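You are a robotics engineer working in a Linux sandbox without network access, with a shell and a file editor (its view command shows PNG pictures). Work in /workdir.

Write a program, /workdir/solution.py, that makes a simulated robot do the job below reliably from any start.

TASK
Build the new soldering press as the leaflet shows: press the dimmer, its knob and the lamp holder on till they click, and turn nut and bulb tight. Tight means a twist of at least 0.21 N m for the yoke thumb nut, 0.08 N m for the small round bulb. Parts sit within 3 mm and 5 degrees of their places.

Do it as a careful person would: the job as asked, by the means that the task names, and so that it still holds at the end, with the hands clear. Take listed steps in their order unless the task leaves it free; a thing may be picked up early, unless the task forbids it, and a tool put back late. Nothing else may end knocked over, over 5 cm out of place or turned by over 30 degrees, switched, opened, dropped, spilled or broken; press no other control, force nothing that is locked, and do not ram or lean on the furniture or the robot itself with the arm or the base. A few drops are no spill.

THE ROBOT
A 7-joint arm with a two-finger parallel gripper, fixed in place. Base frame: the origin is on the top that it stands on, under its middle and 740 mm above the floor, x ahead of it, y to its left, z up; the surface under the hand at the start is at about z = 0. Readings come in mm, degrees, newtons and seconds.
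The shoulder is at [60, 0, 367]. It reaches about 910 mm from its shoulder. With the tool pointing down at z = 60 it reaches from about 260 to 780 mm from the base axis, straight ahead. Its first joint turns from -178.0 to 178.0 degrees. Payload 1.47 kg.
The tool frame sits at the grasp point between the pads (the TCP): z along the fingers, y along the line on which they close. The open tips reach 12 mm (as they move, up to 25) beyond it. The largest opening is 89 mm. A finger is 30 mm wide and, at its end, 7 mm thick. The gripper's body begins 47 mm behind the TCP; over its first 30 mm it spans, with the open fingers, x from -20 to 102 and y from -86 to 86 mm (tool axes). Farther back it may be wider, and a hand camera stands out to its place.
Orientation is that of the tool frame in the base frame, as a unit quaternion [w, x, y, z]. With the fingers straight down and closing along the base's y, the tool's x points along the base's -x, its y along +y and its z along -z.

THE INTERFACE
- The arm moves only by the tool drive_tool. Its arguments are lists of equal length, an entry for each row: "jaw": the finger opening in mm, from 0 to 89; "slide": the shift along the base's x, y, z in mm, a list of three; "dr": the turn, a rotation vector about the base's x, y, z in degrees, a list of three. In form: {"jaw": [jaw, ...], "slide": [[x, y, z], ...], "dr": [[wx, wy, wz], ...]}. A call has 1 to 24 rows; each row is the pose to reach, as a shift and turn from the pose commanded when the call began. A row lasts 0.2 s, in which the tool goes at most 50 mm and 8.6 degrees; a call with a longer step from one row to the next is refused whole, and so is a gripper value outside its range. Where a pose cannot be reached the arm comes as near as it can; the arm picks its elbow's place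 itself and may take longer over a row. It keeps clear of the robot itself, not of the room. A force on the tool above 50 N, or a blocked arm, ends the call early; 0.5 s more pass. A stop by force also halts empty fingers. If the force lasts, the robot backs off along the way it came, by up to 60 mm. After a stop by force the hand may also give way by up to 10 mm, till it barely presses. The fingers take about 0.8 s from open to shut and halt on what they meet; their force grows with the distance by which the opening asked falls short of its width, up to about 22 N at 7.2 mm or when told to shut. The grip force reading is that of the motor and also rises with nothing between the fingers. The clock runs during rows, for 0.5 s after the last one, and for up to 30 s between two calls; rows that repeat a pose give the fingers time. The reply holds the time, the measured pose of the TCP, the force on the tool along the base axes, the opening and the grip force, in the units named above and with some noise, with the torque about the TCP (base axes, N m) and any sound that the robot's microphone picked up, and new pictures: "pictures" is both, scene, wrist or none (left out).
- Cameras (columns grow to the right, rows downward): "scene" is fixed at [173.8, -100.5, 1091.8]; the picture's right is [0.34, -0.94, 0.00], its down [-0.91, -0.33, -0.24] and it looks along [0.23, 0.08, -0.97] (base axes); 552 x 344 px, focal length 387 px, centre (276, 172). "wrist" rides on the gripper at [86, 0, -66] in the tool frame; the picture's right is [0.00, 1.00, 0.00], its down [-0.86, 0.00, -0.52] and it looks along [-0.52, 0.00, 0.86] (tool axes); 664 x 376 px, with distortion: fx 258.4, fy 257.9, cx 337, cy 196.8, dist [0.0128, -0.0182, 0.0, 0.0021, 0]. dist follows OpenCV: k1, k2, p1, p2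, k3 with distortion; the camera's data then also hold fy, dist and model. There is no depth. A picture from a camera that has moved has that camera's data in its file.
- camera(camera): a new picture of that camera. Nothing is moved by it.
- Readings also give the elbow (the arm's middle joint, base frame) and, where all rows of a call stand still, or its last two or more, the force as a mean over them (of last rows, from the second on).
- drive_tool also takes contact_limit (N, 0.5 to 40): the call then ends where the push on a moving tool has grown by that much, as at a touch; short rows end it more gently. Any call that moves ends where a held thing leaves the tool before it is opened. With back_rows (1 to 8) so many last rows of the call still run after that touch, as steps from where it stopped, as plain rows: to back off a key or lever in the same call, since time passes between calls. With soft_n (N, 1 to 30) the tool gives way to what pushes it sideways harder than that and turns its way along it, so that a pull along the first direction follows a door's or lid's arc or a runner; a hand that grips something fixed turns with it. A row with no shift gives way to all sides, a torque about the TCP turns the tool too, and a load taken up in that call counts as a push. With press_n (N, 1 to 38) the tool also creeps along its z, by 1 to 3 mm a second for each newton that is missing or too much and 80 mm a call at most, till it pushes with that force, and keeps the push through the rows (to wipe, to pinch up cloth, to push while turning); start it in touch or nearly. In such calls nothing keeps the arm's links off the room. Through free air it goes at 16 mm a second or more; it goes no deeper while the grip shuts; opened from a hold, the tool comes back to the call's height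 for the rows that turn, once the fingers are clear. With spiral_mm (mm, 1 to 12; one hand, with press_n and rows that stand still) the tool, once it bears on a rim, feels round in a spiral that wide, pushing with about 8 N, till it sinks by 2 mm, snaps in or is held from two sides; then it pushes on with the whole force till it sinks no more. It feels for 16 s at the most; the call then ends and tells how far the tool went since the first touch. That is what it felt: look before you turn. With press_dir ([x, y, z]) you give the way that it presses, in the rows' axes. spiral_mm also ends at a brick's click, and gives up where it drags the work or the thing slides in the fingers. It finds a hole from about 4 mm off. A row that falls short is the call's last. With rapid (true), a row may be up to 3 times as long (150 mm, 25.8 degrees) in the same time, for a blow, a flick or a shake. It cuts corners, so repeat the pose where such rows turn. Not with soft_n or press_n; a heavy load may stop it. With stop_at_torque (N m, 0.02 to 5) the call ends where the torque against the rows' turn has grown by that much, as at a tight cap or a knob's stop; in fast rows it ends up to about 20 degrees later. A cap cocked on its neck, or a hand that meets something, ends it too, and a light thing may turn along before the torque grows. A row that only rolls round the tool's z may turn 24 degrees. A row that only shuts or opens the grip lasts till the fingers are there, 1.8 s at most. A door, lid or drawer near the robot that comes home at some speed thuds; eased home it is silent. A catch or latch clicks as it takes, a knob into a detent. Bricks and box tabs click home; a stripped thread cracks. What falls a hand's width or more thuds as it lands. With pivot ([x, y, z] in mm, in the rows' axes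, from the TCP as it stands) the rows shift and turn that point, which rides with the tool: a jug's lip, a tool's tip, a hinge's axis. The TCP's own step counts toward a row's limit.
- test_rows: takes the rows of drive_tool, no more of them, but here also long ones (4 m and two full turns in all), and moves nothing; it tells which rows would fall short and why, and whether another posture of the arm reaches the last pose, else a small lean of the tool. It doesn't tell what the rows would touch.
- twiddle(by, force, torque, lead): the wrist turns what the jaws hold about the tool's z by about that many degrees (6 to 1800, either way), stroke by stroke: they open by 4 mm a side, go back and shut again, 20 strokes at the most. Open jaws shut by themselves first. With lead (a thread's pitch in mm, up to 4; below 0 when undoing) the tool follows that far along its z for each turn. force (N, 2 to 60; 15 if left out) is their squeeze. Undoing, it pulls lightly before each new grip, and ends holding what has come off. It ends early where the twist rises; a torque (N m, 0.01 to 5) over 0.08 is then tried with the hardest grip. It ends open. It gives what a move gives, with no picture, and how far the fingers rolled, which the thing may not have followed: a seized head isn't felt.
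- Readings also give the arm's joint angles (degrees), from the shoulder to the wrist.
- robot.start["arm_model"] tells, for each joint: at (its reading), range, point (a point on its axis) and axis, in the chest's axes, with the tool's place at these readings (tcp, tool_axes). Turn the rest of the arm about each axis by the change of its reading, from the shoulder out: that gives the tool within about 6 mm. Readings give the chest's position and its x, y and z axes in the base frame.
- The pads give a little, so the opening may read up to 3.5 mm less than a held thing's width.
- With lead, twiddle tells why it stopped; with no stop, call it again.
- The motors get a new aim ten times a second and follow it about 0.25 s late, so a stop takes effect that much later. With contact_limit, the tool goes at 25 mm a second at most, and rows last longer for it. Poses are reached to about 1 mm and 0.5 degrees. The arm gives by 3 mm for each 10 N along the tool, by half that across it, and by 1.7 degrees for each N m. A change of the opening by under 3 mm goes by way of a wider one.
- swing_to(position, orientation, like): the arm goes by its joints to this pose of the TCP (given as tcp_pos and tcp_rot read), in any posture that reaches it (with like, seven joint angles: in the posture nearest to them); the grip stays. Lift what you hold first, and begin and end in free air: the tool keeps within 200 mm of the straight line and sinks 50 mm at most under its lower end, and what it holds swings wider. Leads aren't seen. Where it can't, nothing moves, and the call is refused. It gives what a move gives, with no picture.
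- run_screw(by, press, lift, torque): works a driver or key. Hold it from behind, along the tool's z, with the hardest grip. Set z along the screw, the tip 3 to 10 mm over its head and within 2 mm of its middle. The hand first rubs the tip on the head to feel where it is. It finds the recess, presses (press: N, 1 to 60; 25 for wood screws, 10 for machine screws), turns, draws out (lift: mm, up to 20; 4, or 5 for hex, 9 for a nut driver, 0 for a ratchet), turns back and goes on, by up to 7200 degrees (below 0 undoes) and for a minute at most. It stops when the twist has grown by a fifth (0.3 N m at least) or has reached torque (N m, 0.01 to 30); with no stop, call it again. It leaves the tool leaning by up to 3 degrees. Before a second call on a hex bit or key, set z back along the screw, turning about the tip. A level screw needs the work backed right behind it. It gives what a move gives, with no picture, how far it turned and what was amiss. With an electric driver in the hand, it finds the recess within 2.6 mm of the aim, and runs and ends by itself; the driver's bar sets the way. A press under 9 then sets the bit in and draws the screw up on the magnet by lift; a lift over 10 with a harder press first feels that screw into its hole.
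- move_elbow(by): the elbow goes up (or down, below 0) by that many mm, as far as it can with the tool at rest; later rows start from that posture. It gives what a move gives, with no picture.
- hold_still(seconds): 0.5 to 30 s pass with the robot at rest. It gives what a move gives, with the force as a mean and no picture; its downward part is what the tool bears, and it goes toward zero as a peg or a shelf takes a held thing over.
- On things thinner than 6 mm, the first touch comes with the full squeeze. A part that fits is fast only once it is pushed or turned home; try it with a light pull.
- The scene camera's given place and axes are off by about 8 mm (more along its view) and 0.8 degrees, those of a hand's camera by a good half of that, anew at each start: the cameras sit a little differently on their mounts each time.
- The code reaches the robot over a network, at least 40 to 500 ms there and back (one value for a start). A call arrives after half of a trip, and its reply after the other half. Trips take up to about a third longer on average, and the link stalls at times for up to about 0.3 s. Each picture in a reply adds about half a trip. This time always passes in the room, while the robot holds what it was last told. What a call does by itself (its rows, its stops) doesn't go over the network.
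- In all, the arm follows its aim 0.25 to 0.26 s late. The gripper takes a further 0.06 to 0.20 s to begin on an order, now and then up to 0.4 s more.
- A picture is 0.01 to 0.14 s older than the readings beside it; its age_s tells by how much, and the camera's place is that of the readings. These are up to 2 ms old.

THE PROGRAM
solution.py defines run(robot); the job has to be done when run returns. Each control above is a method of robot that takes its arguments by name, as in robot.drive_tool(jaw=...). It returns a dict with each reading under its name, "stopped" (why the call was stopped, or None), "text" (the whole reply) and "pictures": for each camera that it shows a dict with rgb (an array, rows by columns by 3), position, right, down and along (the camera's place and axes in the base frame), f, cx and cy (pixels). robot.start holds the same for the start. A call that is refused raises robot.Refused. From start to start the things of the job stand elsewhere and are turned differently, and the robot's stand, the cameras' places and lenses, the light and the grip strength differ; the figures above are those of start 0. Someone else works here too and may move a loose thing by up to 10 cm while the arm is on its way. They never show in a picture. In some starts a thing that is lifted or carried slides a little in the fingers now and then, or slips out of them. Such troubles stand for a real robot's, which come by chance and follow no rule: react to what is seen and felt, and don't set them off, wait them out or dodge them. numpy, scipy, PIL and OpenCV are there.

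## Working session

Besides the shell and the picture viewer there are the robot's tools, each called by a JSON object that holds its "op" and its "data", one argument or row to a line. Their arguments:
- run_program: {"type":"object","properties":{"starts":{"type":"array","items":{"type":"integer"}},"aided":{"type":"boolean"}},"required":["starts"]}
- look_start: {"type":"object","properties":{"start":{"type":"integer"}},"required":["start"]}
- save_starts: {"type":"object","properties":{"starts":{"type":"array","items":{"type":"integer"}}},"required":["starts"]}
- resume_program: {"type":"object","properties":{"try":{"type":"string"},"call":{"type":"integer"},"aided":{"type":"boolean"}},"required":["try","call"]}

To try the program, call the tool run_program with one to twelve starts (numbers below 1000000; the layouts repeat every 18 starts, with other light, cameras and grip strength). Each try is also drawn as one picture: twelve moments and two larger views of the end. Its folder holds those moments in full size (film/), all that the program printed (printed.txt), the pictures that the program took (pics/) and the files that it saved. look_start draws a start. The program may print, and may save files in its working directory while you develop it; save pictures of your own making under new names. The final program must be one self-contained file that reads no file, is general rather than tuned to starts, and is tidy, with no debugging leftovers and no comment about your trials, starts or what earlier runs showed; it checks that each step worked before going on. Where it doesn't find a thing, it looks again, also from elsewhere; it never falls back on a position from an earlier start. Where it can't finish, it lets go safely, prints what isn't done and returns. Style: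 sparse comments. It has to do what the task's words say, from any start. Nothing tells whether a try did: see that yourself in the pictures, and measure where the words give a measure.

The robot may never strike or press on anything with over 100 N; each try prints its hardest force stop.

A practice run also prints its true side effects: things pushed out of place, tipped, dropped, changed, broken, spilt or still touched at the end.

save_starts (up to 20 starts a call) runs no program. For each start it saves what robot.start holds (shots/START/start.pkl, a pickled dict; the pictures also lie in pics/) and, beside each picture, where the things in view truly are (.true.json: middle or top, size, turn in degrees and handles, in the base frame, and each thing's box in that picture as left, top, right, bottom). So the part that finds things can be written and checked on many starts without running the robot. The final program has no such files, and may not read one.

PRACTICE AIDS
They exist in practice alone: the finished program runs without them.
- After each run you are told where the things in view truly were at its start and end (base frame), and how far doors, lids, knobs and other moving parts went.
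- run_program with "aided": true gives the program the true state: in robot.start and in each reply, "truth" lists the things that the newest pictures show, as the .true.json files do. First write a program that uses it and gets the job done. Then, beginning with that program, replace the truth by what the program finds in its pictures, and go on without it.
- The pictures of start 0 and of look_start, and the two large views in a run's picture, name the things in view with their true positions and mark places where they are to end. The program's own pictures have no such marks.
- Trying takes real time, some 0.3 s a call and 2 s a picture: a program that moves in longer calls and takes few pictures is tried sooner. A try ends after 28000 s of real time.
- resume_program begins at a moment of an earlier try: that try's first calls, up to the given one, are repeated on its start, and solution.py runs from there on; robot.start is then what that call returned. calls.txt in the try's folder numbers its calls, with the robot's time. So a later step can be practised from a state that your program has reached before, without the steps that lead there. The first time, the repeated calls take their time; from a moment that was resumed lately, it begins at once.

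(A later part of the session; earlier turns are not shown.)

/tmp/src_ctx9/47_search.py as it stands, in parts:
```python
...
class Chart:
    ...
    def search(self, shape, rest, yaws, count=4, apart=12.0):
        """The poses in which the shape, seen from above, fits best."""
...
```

```bash
cd /workdir; cat > dev/t19.py <<'E'
import re,glob,numpy as np,collections
np.set_printoptions(precision=2,suppress=True,linewidth=200)
D=collections.defaultdict(list); C=[]
for f in sorted(glob.glob('/workdir/runs/028_start*/notes.txt')):
    rows=[]; land=None; lt=0
    for l in open(f):
        t=re.match(r'\d+/(\d+)s',l)
        m=re.search(r'landed \d+ \[(.*?)\]',l)
        if m: rows=[]; land=[float(x) for x in m[1].split()]
        m=re.search(r's +j7 (\S+) \[(.*?)\] F \[(.*?)\] M (\S+) g (\S+)',l)
        if m: rows.append([float(m[1])]+[float(x) for x in m[2].split()+m[3].split()]+[float(m[4]),float(m[5])])
        m=re.search(r'TRIAL (\w+ ?[a-z]*\d*) ',l)
        if m and ' ok' in l and rows: D[m[1]].append(np.array(rows))
        if 'TRIAL close' in l: print(f[-20:-10],l.strip(),land)
for k,v in D.items():
    a=np.vstack(v); print(k,len(v),'pos sd',a[:,1:4].std(0),'F sd',a[:,4:7].std(0),'Fmean',a[:,4:7].mean(0),'M by act',np.mean([r[:,7] for r in v],0),'sd %.3f'%a[:,7].std(),'M/g %.4f'%(a[:,7].mean()/a[:,8].mean()),'g %.1f'%a[:,8].mean(), 'dj',np.diff(v[0][:,0]))
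for k in ('firm swing8','firm press','firm soft'):
    print(k,[ '%.2f/%.2f/%.1f'%(r[0,7],r[1,7],r[1,8]) for r in D[k]])
E
python dev/t19.py; grep -h "bulb'," runs/028_start16/notes.txt | sed -E 's/.*TRIAL//' | cut -c1-100 | head -20; sed -n '/===== bulb/,$p' runs/028_start7/notes.txt | grep -E "felt|pop|seated|landed" | grep -v press | head -12 | cut -c1-120
```

```text
028_start0 204/310s TRIAL close 1.2 POP [0.1, 0.2, 0.3]
028_start0 284/451s TRIAL close 1.2 POP [-0.2, -0.6, -0.3]
028_start0 341/542s TRIAL close 1.2 POP [-0.2, -0.5, -0.2]
028_start0 473/742s TRIAL close 1.2 POP [-0.1, -0.5, -0.0]
28_start13 373/624s TRIAL close 0 POP [-0.3, 0.1, -0.0]
28_start16 468/681s TRIAL close 5 POP [0.2, -0.1, -0.8]
028_start4 487/797s TRIAL close 5 POP [0.5, -0.1, -0.2]
028_start7 372/656s TRIAL close 1.2 POP [-0.0, -0.4, -0.3]
firm swing8 21 pos sd [0.24 0.09 0.26] F sd [0.71 0.53 0.47] Fmean [ 0.39  0.06 -0.2 ] M by act [0.21 0.2 ] sd 0.043 M/g 0.0252 g 8.2 dj [6.4]
firm steps2 16 pos sd [0.32 0.12 0.25] F sd [0.68 0.78 0.88] Fmean [ 0.13 -0.01 -0.35] M by act [0.16 0.16 0.17 0.18 0.17 0.17 0.16] sd 0.059 M/g 0.0254 g 6.6 dj [2.  2.  1.9 1.5 2.2 1.8]
twiddle ok 17 pos sd [0.41 0.11 0.33] F sd [0.13 0.09 0.11] Fmean [ 0.   -0.01  0.02] M by act [-0.] sd 0.018 M/g -0.0273 g 0.1 dj []
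firm soft 19 pos sd [0.33 0.11 0.29] F sd [0.77 0.58 0.53] Fmean [ 0.08  0.15 -0.12] M by act [0.21 0.21] sd 0.046 M/g 0.0268 g 7.7 dj [7.4]
firm press 20 pos sd [0.34 0.12 0.7 ] F sd [0.91 0.92 1.14] Fmean [-0.09 -0.25 -2.71] M by act [0.17 0.16] sd 0.049 M/g 0.0239 g 7.0 dj [8.2]
light drive1 16 pos sd [0.37 0.13 0.41] F sd [0.61 1.04 0.67] Fmean [ 0.15  0.03 -0.32] M by act [0.04 0.05] sd 0.031 M/g 0.0211 g 2.3 dj [22.8]
firm drive1 15 pos sd [0.32 0.08 0.24] F sd [0.81 0.65 0.45] Fmean [ 0.21  0.06 -0.16] M by act [0.19 0.18] sd 0.050 M/g 0.0253 g 7.5 dj [7.7]
light swing10 18 pos sd [0.25 0.09 0.28] F sd [0.6  0.53 0.54] Fmean [ 0.08 -0.02 -0.32] M by act [0.06 0.07 0.05 0.06] sd 0.042 M/g 0.0212 g 2.8 dj [8.1 8.9 9.2]
light drive4 16 pos sd [0.43 0.11 0.38] F sd [0.54 0.6  0.42] Fmean [-0.03  0.08 -0.31] M by act [0.05 0.06] sd 0.044 M/g 0.0203 g 2.8 dj [22.9]
firm swing8 ['0.18/0.28/8.2', '0.20/0.20/7.7', '0.22/0.25/8.0', '0.19/0.11/8.4', '0.18/0.17/8.1', '0.17/0.16/8.2', '0.18/0.17/7.9', '0.20/0.23/8.0', '0.21/0.20/8.0', '0.21/0.25/8.1', '0.22/0.22/7.9', '0.15/0.08/5.3', '0.20/0.24/9.5', '0.24/0.18/9.2', '0.25/0.21/9.5', '0.28/0.31/11.4', '0.21/0.22/7.5', '0.27/0.20/8.2', '0.23/0.20/7.6', '0.26/0.20/8.1', '0.19/0.17/8.0']
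firm press ['0.08/0.09/4.8', '0.19/0.25/8.2', '0.15/0.13/5.3', '0.12/0.14/7.6', '0.22/0.15/8.2', '0.17/0.10/8.0', '0.19/0.16/8.2', '0.20/0.26/8.4', '0.21/0.21/8.4', '0.09/0.10/4.5', '0.22/0.25/7.5', '0.23/0.21/8.4', '0.21/0.19/9.4', '0.11/0.12/5.4', '0.21/0.13/7.6', '0.15/0.10/5.1', '0.19/0.16/5.4', '0.17/0.15/5.3', '0.20/0.21/8.1', '0.16/0.12/4.9']
firm soft ['0.21/0.27/7.7', '0.21/0.20/8.0', '0.24/0.23/7.6', '0.23/0.12/8.3', '0.13/0.18/8.6', '0.23/0.16/7.8', '0.19/0.22/7.7', '0.20/0.27/8.0', '0.19/0.28/8.0', '0.21/0.24/8.2', '0.19/0.21/7.7', '0.19/0.23/9.0', '0.11/0.16/5.7', '0.28/0.20/9.5', '0.28/0.23/8.0', '0.25/0.24/8.1', '0.25/0.23/7.9', '0.17/0.11/4.9', '0.18/0.13/5.3']
157/241s slow j7 -132.7 [-0.2 0.2 0.0] F [-0.1 -0.6 -0.9] M 0.07 g 1.7 [('lder', -116.0, 43.0), ('bu
161/247s slow j7 -88.0 [0.3 0.2 -0.2] F [0.4 -0.3 -0.4] M 0.04 g 2.0 [('lder', -116.0, 43.0), ('bulb
 firm steps2 ok [('lder', -132.0, 43.0), ('bulb', 38.0, 80.0)]
 firm soft ok [('lder', -132.0, 43.0), ('bulb', 38.0, 80.0)]
 firm press ok [('lder', -132.0, 43.0), ('bulb', 38.0, 80.0)]
 firm drive1 ok [('lder', -150.0, 43.0), ('bulb', 20.0, 80.0)]
 firm swing8 ok [('lder', -150.0, 43.0), ('bulb', 20.0, 80.0)]
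 firm steps2 ok [('lder', -150.0, 43.0), ('bulb', 20.0, 80.0)]
 firm soft ok [('lder', -150.0, 43.0), ('bulb', 20.0, 80.0)]
 firm press ok [('lder', -150.0, 43.0), ('bulb', 20.0, 80.0)]
 firm drive1 ok [('lder', -150.0, 43.0), ('bulb', 20.0, 80.0)]
 firm swing8 ok [('lder', -150.0, 43.0), ('bulb', 20.0, 80.0)]
 firm steps2 ok [('lder', -150.0, 43.0), ('bulb', 20.0, 80.0)]
 firm soft ok [('lder', -150.0, 43.0), ('bulb', 20.0, 80.0)]
 firm press ok [('lder', -150.0, 43.0), ('bulb', 21.0, 80.0)]
 firm drive1 ok [('lder', -150.0, 43.0), ('bulb', 20.0, 80.0)]
 firm swing8 ok [('lder', -150.0, 43.0), ('bulb', 20.0, 80.0)]
 firm steps2 ok [('lder', -150.0, 43.0), ('bulb', 20.0, 80.0)]
 firm soft ok [('lder', -150.0, 43.0), ('bulb', 20.0, 80.0)]
 firm press ok [('lder', -150.0, 43.0), ('bulb', 20.0, 80.0)]
109/198s seated? bulb score 0.86 support 0.58 n 159 [0.2 0.5 7.2] tilt 0.5
123/221s landed 1 [-0.0 0.2 0.0]
124/222s   felt y 0.00 side 0.52 x -0.01 grip 2.4 44.4 felt*10 [-0.2 1.0 0.0] M 0.03
125/227s HEARD pop in swing_to
161/279s landed 6 [0.1 0.5 -0.4]
163/282s   felt y -0.03 side 0.22 x -0.21 grip 5.9 44.3 felt*10 [-0.2 1.0 0.0] M -0.01
164/286s HEARD pop in swing_to
187/326s landed 1 [0.2 0.2 -0.2]
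188/329s   felt y 0.06 side 0.17 x -0.14 grip 2.2 44.8 felt*10 [-0.4 2.2 0.0] M 0.02
189/333s   felt y -0.06 side 0.43 x -0.37 grip 2.9 44.8 felt*10 [-0.4 2.4 0.0] M 0.03
197/344s landed 6 [0.3 -0.2 -0.4]
198/346s   felt y -0.01 side -0.24 x -0.22 grip 2.4 44.2 felt*10 [-0.3 1.8 0.0] M -0.02
```

```bash
cd /workdir && wc -l src/*.py && cat src/69_screw.py
```

```text
    92 src/10_geometry.py
   202 src/20_shapes.py
   193 src/30_parts.py
   148 src/40_kinematics.py
   211 src/45_fitting.py
    72 src/47_search.py
   200 src/50_arm.py
   287 src/55_watch.py
   172 src/60_grasp.py
   103 src/65_handle.py
   146 src/68_mount.py
   136 src/69_screw.py
   130 src/70_job.py
  2092 total
# ---------------------------------------------------------------- screwing

WRIST = np.eye(7)[6]
JAW_STEP = 1.3


class Spindle:
    """The tool's poses round a thread's axis, by the angle of the wrist. The wrist is free from first to last."""

    def __init__(self, pose, joints, free):
        self.pose, self.joints = pose, joints
        self.first, self.last = max(np.split(free, np.flatnonzero(np.diff(free) > 5) + 1), key=len)[[0, -1]]
        self.middle = (self.first + self.last) / 2

    def at(self, angle, rise=0.0):
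        return shift(self.felt + rise * Z) @ self.pose @ turn(Z, angle), self.joints + angle * WRIST


class Turner(Fitter):
    def spindle(self, step):
        """Finds the thread's axis. Pictures at opposite rolls cancel the errors of the camera's mount."""
        part = self.parts[step.part]
        _, self.width, centre, half = part.grips[0]
        T = frame(Y, X, -Z, apply(self.seat(step), (centre[2] - (half[2] or 8) + tip_reach(self.width)) * Z))
        T = T @ turn(Z, -first_guess(T[None])[0, 6])
        angles = np.arange(-165, 166, 5)
        poses = np.array([T @ turn(Z, a) for a in angles])
        room = np.min([clearance(placed(shift(up * Z) @ poses, open_and_shut(self.width)), self.obstacles(part))
                       for up in (0, BACK / 2, BACK)], 0)
        free = angles[room > 2.5]
        pairs = [(a, a + 180) for a in free if a + 180 in free]
        if not pairs:
            raise Trouble(f'there is no room to turn the {step.part}')
        spindle, spots = Spindle(T, solve(T)[0][0], free), []
        self.set_jaw(self.width + SLACK)
        for angle in sorted(pairs[len(pairs) // 2], key=lambda a: abs(a - self.joints[6])):
            self.go(*spindle.at(angle, BACK))
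            if not self.refit(self.base, [self.snap()]):
                raise Trouble('the base has moved')
            spots.append(apply(self.base.pose, STEPS.get(step.parent, step).seat[:3, 3]))
        T[:2, 3] = np.mean(spots, 0)[:2]
        note('spindle', spindle.first, spindle.last, spots[0] - spots[1])
        return spindle

    @contextmanager
    def straddling(self, spindle, angle):
        """The open fingers are round the threaded part at the start, and clear of it afterwards."""
        self.go(*spindle.at(angle, BACK))
        try:
            if not self.touch(spindle.at(angle)[0], 4):
                raise Trouble('the fingers met something at the thread')
            yield
        finally:
            self.let_go()

    def land(self, spindle, angle, rise=0.0):
        """Rolls the open hand to this angle, again if it comes to rest off the axis."""
        self.set_jaw(self.width + SLACK)
        for k in range(6):
            goal, joints = spindle.at(angle + k % 2 * 2, rise)
            self.swing(goal, joints)
            if np.all(np.abs((inv(self.tool) @ goal)[:2, 3]) < (0.6, 0.25)):
                break
        note('landed', k + 1, (inv(self.tool) @ goal)[:3, 3])

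    def feel(self, spindle):
        """The pinched part pulls the hand onto its axis along the closing line."""
        y = self.tool[:3, 1]
        spindle.felt += 0.6 * y * np.clip(y @ (self.tool - spindle.at(0)[0])[:3, 3] + y @ self.force / 8, -1, 1)
        note('  felt', 'y %.2f side %.2f' % (y @ (self.tool - spindle.at(0)[0])[:3, 3], y @ self.force), 'x %.2f' % (self.tool[:3, 0] @ (self.tool - spindle.at(0)[0])[:3, 3]), 'grip', self.reading['grasp_force'], self.opening, 'felt*10', spindle.felt * 10, 'M %.2f' % self.reading['ft_torque'][2])

    def pinch(self, force):
        for steps in np.arange(np.ceil(force / 3), 6):
            self.rows([self.aim] * 3, self.width - JAW_STEP * steps)
            if self.reading['grasp_force'] > force:
                return
        raise Trouble('there is nothing between the fingers')

    def stroke(self, spindle, angle, force, pitch):
        """Turns by the wrist joint alone, which wobbles least; gives the angle turned."""
        angle, pops = min(angle, spindle.last - spindle.first), self.pops
        sink = angle * pitch / 720
        self.land(spindle, spindle.middle - angle / 2, sink)
        self.pinch(force)
        if self.pops == pops:
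            self.feel(spindle)
            start = self.joints[6]
            self.swing(*spindle.at(spindle.middle + angle / 2, -sink))
        if self.pops > pops:
            return 0
        self.feel(spindle)
        return self.joints[6] - start

    def nip(self, spindle, force):
        """A short turn, in which the pads slip on a tight part; gives the twist."""
        self.land(spindle, spindle.middle - 6)
        self.pinch(force)
        self.feel(spindle)
        self.rows([self.aim @ turn(Z, angle) for angle in range(1, 13)])
        note('nip', 'M %.2f' % self.reading['ft_torque'][2], self.reading['grasp_force'], self.force, (inv(self.tool) @ spindle.at(0)[0])[:3, 3])
        return self.reading['ft_torque'][2]

    def screw_bulb(self, step):
        """A slight push on the bulb unclips the holder, so the grip is light; its slipping also limits the twist."""
        pitch, torque = step.thread
        left, light, firm, felt = 830, 1.2, 5.2, np.zeros(3)
        for _ in range(10):
            self.secure()
            spindle, pops = self.spindle(step), self.pops
            spindle.felt = felt
            with self.straddling(spindle, spindle.first if left > 0 else spindle.middle):
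                for _ in range(10):
                    if left > 0:
                        left -= self.stroke(spindle, left + 40, light, pitch)
                    else:
                        twist = self.nip(spindle, firm)
                        if self.pops == pops and twist > torque:
                            return
                        if self.pops == pops:
                            left, light, firm = 200 * (twist < torque / 2), 4, 6.5
                    if self.pops > pops:
                        break
        raise Trouble('the bulb does not come tight')

    def screw_nut(self, step):
        pitch, torque = step.thread
        spindle = self.spindle(step)
        with self.straddling(spindle, spindle.middle):
            for _ in range(6):
                stop = self.call('twiddle', by=1800, force=15, torque=torque, lead=pitch)['stopped']
                self.resume()
                if stop:
                    break
        if 'rose to the torque' not in (stop or ''):
            raise Trouble(f'the nut does not come tight: {stop}')
```

```bash
cd /workdir && cat src/70_job.py
```

```text
# ---------------------------------------------------------------- the job

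class Builder(Turner):
    def __init__(self, robot):
        super().__init__(robot)
        self.done = set()

    def accept(self, step, T, screwed):
        """Keeps the part with what carries it, if this pose is its seat or, till it is screwed down, its thread."""
        part, seat = self.parts[step.part], self.seat(step)
        x, y, height = (inv(seat) @ T)[:3, 3]
        angle = min(gap(T, place)[1] for place in seat @ part.spins) if part.turns else angle_between(T[:3, 2], Z)
        aside, above, askew = (4.5, 13, 10) if step.thread and not screwed else (2.8, 2.8, 4.5)
        fine = np.hypot(x, y) < aside and -2.8 < height < above and angle < askew
        if fine:
            part.put(part.levelled(T), self.things[step.parent])
        return fine

    def in_seat(self, step, views, screwed):
        part, seat = self.parts[step.part], self.seat(step)
        place = min(seat @ part.spins, key=lambda T: gap(T, part.pose)[1])
        rests = [0] + step.rims[-1:] + ([4, 8] if step.thread else [])
        best = max((self.judge(part, place @ shift(h * Z), views, (1, 1, 2, 1.5, 1.5, 2)) for h in rests),
                   key=lambda found: found.score)
        note('seated?', part.name, 'score %.2f support %.2f n %d' % (best.score, best.support, best.count), (inv(seat) @ best.pose)[:3, 3], 'tilt %.1f' % angle_between(best.pose[:3, 2], Z))
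        return best.score > FOUND and self.accept(step, best.pose, screwed)

    def confirm(self, step, views, screwed=True):
        """Looks from several sides whether the part is in its seat."""
        part = self.parts[step.part]
        size = np.diff(part.shape.bounds, axis=0)[0]
        middle = apply(self.seat(step), part.shape.middle)
        for lean in (45, 35, 55):
            views = views + self.look(middle, 150 + 0.7 * size.max(), lean, views, part, size.min() / 2)
            if len(views) > 1 and self.in_seat(step, views[-2:], screwed):
                return True
        return False

    def mount(self, step):
        """Takes the part to its seat, by way of the bench if it needs another grasp."""
        part = self.parts[step.part]
        for _ in range(4):
            views = self.locate(part)
            if self.accept(step, part.pose, screwed=False):
                return
            hold, stage = self.plan(step)
            self.take(part, views, hold)
            if stage is None:
                break
            self.set_down(stage)
        else:
            raise Trouble(f'the {part.name} could not be taken the right way round')
        snaps = self.snaps
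        self.insert(step)
        if step.click and step.part != 'knob':
            self.press(snaps)
        self.let_go()
        if step.part == 'knob':
            self.press_knob()
        if not self.confirm(step, [self.snap()], screwed=False):
            raise Trouble(f'the {part.name} is not in its seat')

    def assemble(self, step):
        if self.held:
            self.put_aside()
        self.secure()
        self.mount(step)
        self.secure()
        if step.thread:
            (self.screw_bulb if step.part == 'bulb' else self.screw_nut)(step)
            if not self.confirm(step, [self.snap()]):
                raise Trouble(f'the {step.part} is not screwed home')
        self.done.add(step.part)

    def review(self):
        """Looks whether the base is in place, and the mounted parts that nothing else holds down."""
        views = []
        for _ in range(3):
            views += self.look(apply(self.base.pose, (0, -10, 80)), 330, 40, views, self.base)
        if not self.refit(self.base, views):
            self.find_again(self.base)
        covered = {STEPS[name].parent for name in self.done}
        for name, step in STEPS.items():
            if name in self.done - covered and not step.slides:
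                if not self.in_seat(step, views, True) and not self.confirm(step, []):
                    self.done.remove(name)

    def recover(self, trouble):
        self.resume()
        if self.held:
            self.put_aside()
        if isinstance(trouble, Dropped):
            self.set_jaw(self.width + SLACK)
            self.touch(self.aim @ shift(-BACK * Z), 8)
        if isinstance(trouble, Dropped) or 'stopped' in str(trouble):
            self.review()

    def build(self):
        setbacks = dict.fromkeys(STEPS, 0)
        while len(self.done) < len(STEPS):
            step = next(step for name, step in STEPS.items() if name not in self.done)
            checkpoint(self, step.part)
            try:
                self.assemble(step)
                if len(self.done) == len(STEPS):
                    self.review()
            except Trouble as trouble:
                print(f'{step.part}: {trouble}')
                setbacks[step.part] += 1
                if setbacks[step.part] > 5:
                    return
                with suppress(Trouble):
                    self.recover(trouble)

    def leave(self):
        if self.held:
            self.put_aside()
        self.look(apply(self.base.pose, (0, -60, 100)), 420, 20, subject=self.base)


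def run(robot):
    builder = Builder(robot)
    try:
        restore(builder) or builder.survey()
        builder.build()
        builder.leave()
    except Trouble as trouble:
        print(trouble)
    missing = [name for name in STEPS if name not in builder.done]
    print('Not done: ' + ', '.join(missing) if missing else 'The press is built.')
```

```bash
cd /workdir && cat src/68_mount.py
```

```text
# ---------------------------------------------------------------- mounting

def stairs(top, bottom, rims):
    """Heights on the way down, close together where something may be met."""
    heights = []
    while top > bottom or not heights:
        top = max(bottom, top - (1.3 if any(-3 < top - rim < 7.5 for rim in rims) else 3.5))
        heights.append(top)
    return heights


class Guess:
    """Where a hole may be, given the spots at which it was not. The fingers centre a part along their closing line."""
    GRID = np.stack(np.meshgrid(*[np.arange(-7, 7.1, 0.25)] * 2), -1)

    def __init__(self, closing):
        self.odds = (1 + ((self.GRID ** 2).sum(-1) + (self.GRID @ closing) ** 2) / 4) ** -2.2

    def next_after(self, missed):
        self.odds *= 1 - 0.9 * np.exp(-(np.linalg.norm(self.GRID - missed, axis=-1) / 0.7) ** 4)
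        return self.GRID.reshape(-1, 2)[cv2.GaussianBlur(self.odds, (0, 0), 2).argmax()]


class Fitter(Handler):
    def over_seat(self, step):
        return (inv(self.seat(step)) @ self.tool @ inv(self.grasp))[:3, 3]

    def hover(self, step):
        """Brings the held part over its seat and lines it up; gives the heights between which to let it go."""
        part, parent = self.held, self.things[step.parent]
        for _ in range(4):
            cost, where = self.rate_seat(step, Grasps([self.grasp], [self.width], [0]))
            if not np.isfinite(cost[0]):
                raise Trouble(f'the {part.name} cannot be seated with this grasp')
            spin = inv(self.seat(step)) @ where[0]
            drop, spin[2, 3] = spin[2, 3], step.rims[0]
            planned = self.seat(step) @ spin @ self.grasp
            self.go(shift(HOVER * Z) @ planned)
            view = self.snap()
            if not self.refit(self.base, [view]):
                self.find_again(self.base)
                continue
            self.check_grasp(view)
            if parent is not self.base:
                self.refit(parent, [view])
            goal = self.seat(step) @ spin @ self.grasp
            if np.all(np.array(gap(goal, planned)) < (4, 3)):
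                goal = shift(6 * Z) @ goal
                self.rows(line(self.aim, goal, 5, 2) + [goal])
                self.settle(goal, 0.45, inv(self.grasp)[:3, 3])
                return drop + step.release
        raise Trouble(f'the {part.name} could not be lined up')

    def lower(self, step, goal, enough, tries):
        """Feels the held part down to a height over its seat; on a rim it tries spot after spot."""
        axes = self.seat(step)[:3, :3]
        inside = max(step.rims[-1] - 8, step.rims[-1] / 2)
        level, wanted, blocked, guess = np.inf, np.zeros(2), 0, None
        for _ in range(tries):
            top = self.over_seat(step)[2]
            heights = stairs(top, goal or -5, step.rims + [0])
            arrived = self.rows([shift((h - top) * axes[:, 2]) @ self.aim for h in heights],
                                contact_limit=7 if top < inside else 3.5)
            *spot, height = self.over_seat(step)
            note('  at', np.array(spot + [height]), 'F', self.force, '' if arrived else 'touch')
            if arrived or height < enough:
                return True
            if height < level - 3:
                blocked, guess = 0, Guess((self.tool[:3, 1] @ axes)[:2])
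            level, blocked = height, blocked + 1
            if height < inside and blocked > 3:
                return True
            if height < inside or (blocked == 1 and min(abs(height - rim) for rim in step.rims) > 4):
                self.rows([shift(self.tool[:3, 3] - self.aim[:3, 3] + Z) @ self.aim])
                wanted = np.array(spot)
                continue
            last, wanted = wanted, guess.next_after(spot)
            lifted = shift(3 * axes[:, 2]) @ self.aim
            self.rows([lifted, lifted, shift(axes[:, :2] @ (wanted - (last + spot) / 2)) @ lifted])
        return False

    def insert(self, step):
        for tries in (14, 24, 36):
            if self.lower(step, *self.hover(step), tries):
                return
            self.raise_by(step.rims[0] + HOVER - self.over_seat(step)[2], step=5)
        raise Trouble(f'the {step.part} does not go in')

    def press(self, snaps):
        """Pushes down, harder bit by bit, till a snap is heard."""
        for force in (3, 5, 7, 9, 12):
            if self.snaps > snaps:
                break
            eased = shift(0.15 * self.force * (1, 1, 0)) @ self.aim
            self.rows([eased] * 7, press_n=force, press_dir=[0, 0, -1])
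            note('press', force, self.force, 'snaps', self.snaps, 'pops', self.pops)

    def press_knob(self):
        """Presses with the shut fingertips: a grip on the knob would lever the dimmer off."""
        knob = self.parts['knob']
        grasp = frame(Y, X, -Z, (knob.shape.bounds[1, 2] + tip_reach(0)) * Z)
        poses = self.seat(STEPS['knob']) @ knob.spins
        costs = rate(poses, Grasps([grasp], [0], [0]), self.obstacles(knob), 10)[:, 0]
        if not np.isfinite(costs.min()):
            raise Trouble('the knob is out of reach')
        T = poses[np.argmin(costs + [gap(pose @ grasp, self.tool)[1] / 90 for pose in poses])] @ grasp
        snaps = self.snaps
        self.set_jaw(0)
        self.go(shift(25 * Z) @ T)
        self.straight(shift(8 * Z) @ T)
        if not self.touch(shift(-4 * Z) @ T, 2, 1.3):
            note('tips at', self.tool[:3, 3] - T[:3, 3], self.force)
            self.press(snaps)
        self.back_off()
        self.set_jaw(40)

    def press_again(self, part):
        if part.name == 'knob':
            return self.press_knob()
        grasps, poses = self.grasps_on(part), ways_round(part, part.pose)
        riders = [b for rider in self.parts.values() if rider.parent is part for b in rider.blocks]
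        for margin in (6, 3, 0):
            blocks = self.obstacles(part) + moved(np.eye(4), riders, margin)
            costs = rate(shift(-2 * Z) @ poses, grasps, blocks, 4) + grasps.costs
            if np.isfinite(costs.min()):
                break
        else:
            raise Trouble(f'no grasp fits the {part.name}')
        k, g = np.unravel_index(costs.argmin(), costs.shape)
        note('press again', part.name, 'margin', margin, 'slant %.0f' % angle_between(grasps.poses[g][:3, 2], -Z))
        self.reach(part, [], Hold(poses[k], grasps.poses[g], grasps.widths[g]))
        snaps = self.snaps
        self.shut(part)
        self.press(snaps)
        self.let_go()

    def secure(self):
        """Presses the mounted snap-on parts, the nearest first, until all have clicked and none has come off."""
        parts = [self.parts[name] for name, step in STEPS.items() if step.click and self.parts[name].parent]
        parts = sorted(parts, key=lambda part: gap((part.parent if part.parent in parts else part).pose, self.tool)[0])
        for part in parts * 3:
            if self.snaps - self.pops < len(parts):
                self.press_again(part)
        if self.snaps - self.pops < len(parts):
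            raise Trouble('a snap-on part does not click')
```

```bash
cd /workdir && cat src/50_arm.py src/65_handle.py
```

```text
# ---------------------------------------------------------------- moving

class Trouble(Exception):
    pass


class Dropped(Trouble):
    pass


class Declined(Trouble):
    pass


def tool_pose(reading):
    w, x, y, z = reading['tcp_rot']
    T = shift(reading['tcp_pos'])
    T[:3, :3] = Rotation.from_quat([x, y, z, w]).as_matrix()
    return T


def room_for(T, q, blocks, hand):
    return np.minimum(clearance(placed(T, hand), blocks), clearance(arm_balls(q), blocks))


def spaced(path, step, angle=8.0):
    """Rows along a dense path, none longer than the given step."""
    rows, last = [], path[0]
    for T, after in zip(path[1:], path[2:] + [None]):
        if after is None or np.any(np.array(gap(last, after)) > (step, angle)):
            rows += line(last, T, step, angle)
            last = T
    return rows


class Arm:
    def __init__(self, robot):
        self.robot = robot
        self.reading = robot.start
        self.jaw = 89.0
        self.snaps = self.pops = 0  # snap joints heard to take and to come off
        self.resume()

    @property
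    def tool(self):
        return tool_pose(self.reading)

    @property
    def joints(self):
        return np.array(self.reading['joint angles'])

    @property
    def opening(self):
        return self.reading['opening']

    @property
    def force(self):
        return np.array(self.reading.get('mean force') or self.reading['ft_force'])

    def resume(self):
        """Takes the measured pose for the commanded one; later readings refine that."""
        self.aim, self.readings = shift(-self.give()) @ self.tool, 1

    def give(self):
        """How far the present force pushes the tool from its commanded place."""
        force, z = self.force, self.tool[:3, 2]
        return 0.15 * (force + z * (force @ z)) * (np.linalg.norm(force) > 3)

    def call(self, name, **arguments):
        try:
            reply = getattr(self.robot, name)(**arguments)
        except self.robot.Refused as refusal:
            raise Declined(f'{name} was refused: {refusal}')
        heard = reply.get('heard') or ''
        self.snaps += heard.count('snap')
        self.pops += heard.count('pop')
        if 'tcp_pos' in reply:
            self.reading = reply
        return reply

    def rows(self, poses, jaw=None, **options):
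        """Runs through the poses; tells whether the last one was reached without a stop."""
        self.jaw = self.jaw if jaw is None else float(np.clip(jaw, 0, 89))
        poses = list(poses)
        while poses:
            some, poses = poses[:24], poses[24:]
            self.call('drive_tool', jaw=[self.jaw] * len(some),
                      slide=[(T[:3, 3] - self.aim[:3, 3]).tolist() for T in some],
                      dr=[rotvec(T @ inv(self.aim)).tolist() for T in some], **options)
            stop = self.reading['stopped']
            if stop and 'line' in stop:
                path = sum((line(a, b, 0.1, 0.2) for a, b in zip([self.aim] + some, some)), [self.aim])
                self.aim = min(path, key=lambda T: sum(gap(T, self.tool)))
            elif stop and 'measured' in stop:
                self.aim = self.tool
            elif stop or 'press_n' in options or 'soft_n' in options:
                self.resume()
            else:
                self.aim = some[-1]
            if stop:
                return False
        if not options and np.linalg.norm(self.force) < 2.5 and gap(self.aim, self.tool)[0] < 8:
            self.readings = min(self.readings + 1, 4)
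            self.aim = blend(self.aim, self.tool, 1 / self.readings)
        return True

    def straight(self, goal, step=30.0, **options):
        return self.rows(line(self.aim, goal, step, 8), **options)

    def raise_by(self, height, **options):
        return self.straight(shift(height * Z) @ self.aim, **options)

    def touch(self, goal, limit, step=5.0):
        """Goes straight to the goal unless something is met; tells whether it got there."""
        return self.rows(line(self.aim, goal, step, 2), contact_limit=limit)

    def settle(self, goal, tolerance, point=(0, 0, 0)):
        """Nudges the tool till this point of it is over its goal. The arm lands differently at each height."""
        for rise in (0, 0.5, -0.5, 1, 0.25, 1.4, -0.25, 0.75, -0.8, 1.2, 0):
            miss = apply(goal, point) - apply(self.tool, point)
            if np.hypot(*miss[:2]) < tolerance and abs(miss[2]) < 1.8:
                break
            if not self.rows([shift(miss * (0.5, 0.5, 1) + rise * Z) @ self.aim], contact_limit=5):
                break

    def set_jaw(self, jaw):
        self.rows([self.aim], jaw)

    def swing(self, T, q):
        x, y, z, w = Rotation.from_matrix(T[:3, :3]).as_quat()
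        self.call('swing_to', position=T[:3, 3].tolist(), orientation=[w, x, y, z], like=q.tolist())
        self.resume()
        return not self.reading['stopped']

    def route(self, goal, q_goal, blocks, hand):
        """Up, across by the joints and down again, as low as is clear of the blocks."""
        start, q_start = self.aim, self.joints
        spare = room_for([start, goal], [q_start, q_goal], blocks, hand) - 2.5
        lowest = min(start[2, 3], goal[2, 3])

        def legs(T, q, height):
            rise = max(0, height - T[2, 3])
            inward = unit((SHOULDER - T[:3, 3]) * [1, 1, 0])
            ways = [(-T[:3, 2], 0), (2 * Z + inward, 0), (2 * Z - inward, 0), (Z, 20), (Z + inward, 0), (Z, 40)]
            for way, lean in [(Z, 0)] + ways * int(rise > 0):
                leaning = about(T[:3, 3], turn(np.cross(Z, inward), lean)) @ T
                leg = [T] + line(T, shift(unit(way) * rise / max(unit(way)[2], 0.5)) @ leaning, 12)
                q_leg, room = solve(leg, q)
                if room.min() > min(room[0], 0) - 1.5:
                    yield leg, q_leg, room_for(leg, q_leg, blocks, hand)

        def wanted(path, ends, most):
            run = np.cumsum([0] + [np.dot(gap(a, b), (1, 2)) for a, b in zip(path, path[1:])])
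            ways = np.array([run, run[-1] - run])
            return np.minimum(ends[:, None] + 0.08 * np.maximum(ways - 80, 0), most).min(0)

        for (least, most), rise in product(((11, 18), (3, 9)), (0, 40, 80, 120, 160, 200, 250, 300, 360, 430)):
            ends = np.minimum(spare, least)
            ups = [leg for leg in legs(start, q_start, lowest + rise) if leg[2].min() > ends[0]]
            downs = [leg for leg in legs(goal, q_goal, lowest + rise) if leg[2].min() > ends[1]]
            for (up, q_up, room_up), (down, q_down, room_down) in product(ups[:2], downs[:2]):
                n = int(np.abs(q_down[-1] - q_up[-1]).max() / 1.5 + gap(up[-1], down[-1])[0] / 25) + 2
                q_mid = np.linspace(q_up[-1], q_down[-1], n)
                across = [up[-1]] + list(chain(q_mid[1:-1])[2]) + [down[-1]]
                room = np.concatenate([room_up, room_for(across, q_mid, blocks, hand), room_down[::-1]])
                if np.all(room >= wanted(up + across + down[::-1], ends, most)):
                    return up, across, q_mid, down[::-1]
        raise Trouble('no clear way')

    def travel(self, goal, q_goal, blocks, hand):
        for _ in range(3):
            up, across, q_mid, down = self.route(goal, q_goal, blocks, hand)
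            if np.abs(q_mid[-1] - q_mid[0]).max() < 22:
                done = self.rows(spaced(up, 35) + spaced(across, 40) + spaced(down, 35))
            else:
                done = gap(up[0], up[-1])[0] < 1 or self.rows(spaced(up, 35))
                halts = swings(across)
                for first, last in zip([0] + halts, halts):
                    try:
                        done = done and self.swing(across[last], q_mid[last])
                    except Declined:
                        done = self.rows(spaced([self.aim] + across[first + 1:last + 1], 40))
                done = done and self.rows(spaced([self.aim] + down, 35))
            if not done:
                raise Trouble(f'stopped on the way: {self.reading["stopped"]}')
            distance, angle = gap(self.tool, goal)
            if distance < 5 and angle < 2:
                return
            self.resume()
        raise Trouble('the arm falls short')


def swings(path):
    """Where to halt along a path by the joints, so that each piece is nearly straight and does not sag."""
    p = np.array(path)[:, :3, 3]
    bulge = np.linalg.norm(p - np.linspace(p[0], p[-1], len(p)), axis=1).max()
    if len(p) < 5 or (bulge < 120 and p[:, 2].min() > min(p[0, 2], p[-1, 2]) - 30):
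        return [len(p) - 1]
    half = len(p) // 2
    return swings(path[:half + 1]) + [half + k for k in swings(path[half:])]
# ---------------------------------------------------------------- taking and letting go

def centred(H, grasp):
    """The part's pose in the tool's frame, once the fingers have pushed it to their middle."""
    at = apply(H @ grasp, 15 * Z)
    return shift(0, -at[1], 0) @ about(at, swing_onto(H[:3, :3] @ grasp[:3, 1], Y)) @ H


class Handler(Planner):
    def reach(self, part, views, hold):
        """Brings the open fingers round the part, after a last look at it."""
        T, grasp, self.width = hold
        self.set_jaw(hold.width + SLACK)
        self.go(T @ grasp @ shift(-BACK * Z))
        view = self.snap()
        near, both = (self.judge(part, T, some, (2, 2, 1, 1, 1, 3), FINE[1:]) for some in ([view], views + [view]))
        note('before', part.name, 'score %.2f support %.2f n %d' % (near.score, near.support, near.count), gap(near.pose, T), gap(both.pose, T))
        if near.score < 0.45 and near.count > 25:
            raise Trouble(f'the {part.name} is no longer there')
        part.pose = T = part.levelled(both.pose) if T[2, 2] > 0.995 else both.pose
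        self.straight(T @ grasp @ shift(-(BACK - 5) * Z))
        if not self.touch(T @ grasp, 6):
            self.back_off()
            raise Trouble(f'the fingers met something at the {part.name}')
        self.settle(T @ grasp, 0.6)

    def shut(self, part):
        self.set_jaw(0)
        note('closed', self.opening, self.width, self.reading['grasp_force'], self.force)
        if not self.width - 5 < self.opening < self.width + 2.5:
            self.width = max(self.width, self.opening)
            self.let_go()
            raise Trouble(f'the {part.name} is not between the fingers')

    def take(self, part, views, hold):
        self.reach(part, views, hold)
        self.shut(part)
        lift = self.lift(part)
        self.held, self.grasp = part, inv(centred(inv(self.tool) @ part.pose, hold.grasp))
        self.check_grasp(self.snap(), slides=False)
        top = self.aim[2, 3] + lift
        for _ in range(3):
            if self.touch(shift((top - self.aim[2, 3]) * Z) @ self.aim, 12):
                return
        self.let_go()
        raise Trouble(f'the {part.name} does not come free')

    def check_grasp(self, view, slides=True):
        """Fits the held part to a picture, also for the case that it has slid down or turned between the pads."""
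        part, tool = self.held, view.tool
        start, pad, y = tool @ inv(self.grasp), apply(tool, 15 * Z), tool[:3, 1]
        down = unit(y * y[2] - Z)

        def fitted(falls, angles, play):
            fits = [fit(part.shape, shift(fall * down) @ about(pad, turn(y, angle)) @ start, [view],
                        (0.25, 0.15, play[0], 0.1, play[1], 0.2), self.screens(part),
                        frame(np.cross(y, down), y, down), pad, FINE) for fall, angle in product(falls, angles)]
            for found in fits:
                found.score = found.support / part.shape.cover - np.dot(gap(found.pose, start), (0.006, 0.006))
            return max(fits, key=lambda found: found.score)

        best = steady = fitted([0], [0], (0.25, 0.25))
        if slides:
            fallen = fitted((0, 3, 6, 9, 13), [0], (1.5, 0.3))
            turned = fitted((0, 3, 6, 9, 13), (-12, -6, 0, 6, 12), (1.5, 1.5))
            best = max((steady, fallen), key=lambda found: found.score)
            note('in hand', part.name, 'n %d' % steady.count, *[x for f in (steady, fallen, turned) for d in [inv(tool) @ f.pose @ inv(start) @ tool] for x in ('%.2f' % f.score, apply(d, 15 * Z) - 15 * Z, rotvec(d)[1])], 'TURNED' * int(turned.score > max(1.2 * best.score + 0.04, 0.3)))
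            if turned.score > max(1.2 * best.score + 0.04, 0.3):
                best = turned
        note('held', part.name, '%.2f' % best.score, apply(inv(tool) @ best.pose @ inv(start) @ tool, 15 * Z) - 15 * Z)
        self.grasp = inv(best.pose) @ tool
        part.put(best.pose)

    def back_off(self):
        self.straight(self.aim @ shift(-BACK * Z), 10)

    def let_go(self):
        if self.held:
            self.held.put(self.tool @ inv(self.grasp))
        self.held = None
        self.set_jaw(self.width + SLACK)
        self.back_off()

    def set_down(self, place):
        self.go(shift(20 * Z) @ place @ self.grasp)
        self.check_grasp(self.snap())
        self.straight(shift(10 * Z) @ place @ self.grasp)
        self.touch(shift(-6 * Z) @ place @ self.grasp, 3, 1.5)
        self.let_go()

    def put_aside(self):
        """Sets the held part down on free bench, as it is held if none of its steady poses can be reached."""
        part = self.held
        stages = self.stages(part, Grasps([self.grasp], [self.width], [0]))
        poses, costs = min(stages, key=lambda stage: stage[1].min())
        if np.isfinite(costs.min()):
            return self.set_down(poses[costs.argmin()])
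        T = self.tool.copy()
        T[:3, 3] = self.free_spot(part)
        lowest = placed(T, self.hand())[0]
        self.go(shift((20 - (lowest[:, 2] - lowest[:, 3]).min()) * Z) @ T)
        self.touch(shift(-30 * Z) @ self.aim, 3, 1.5)
        self.let_go()
```

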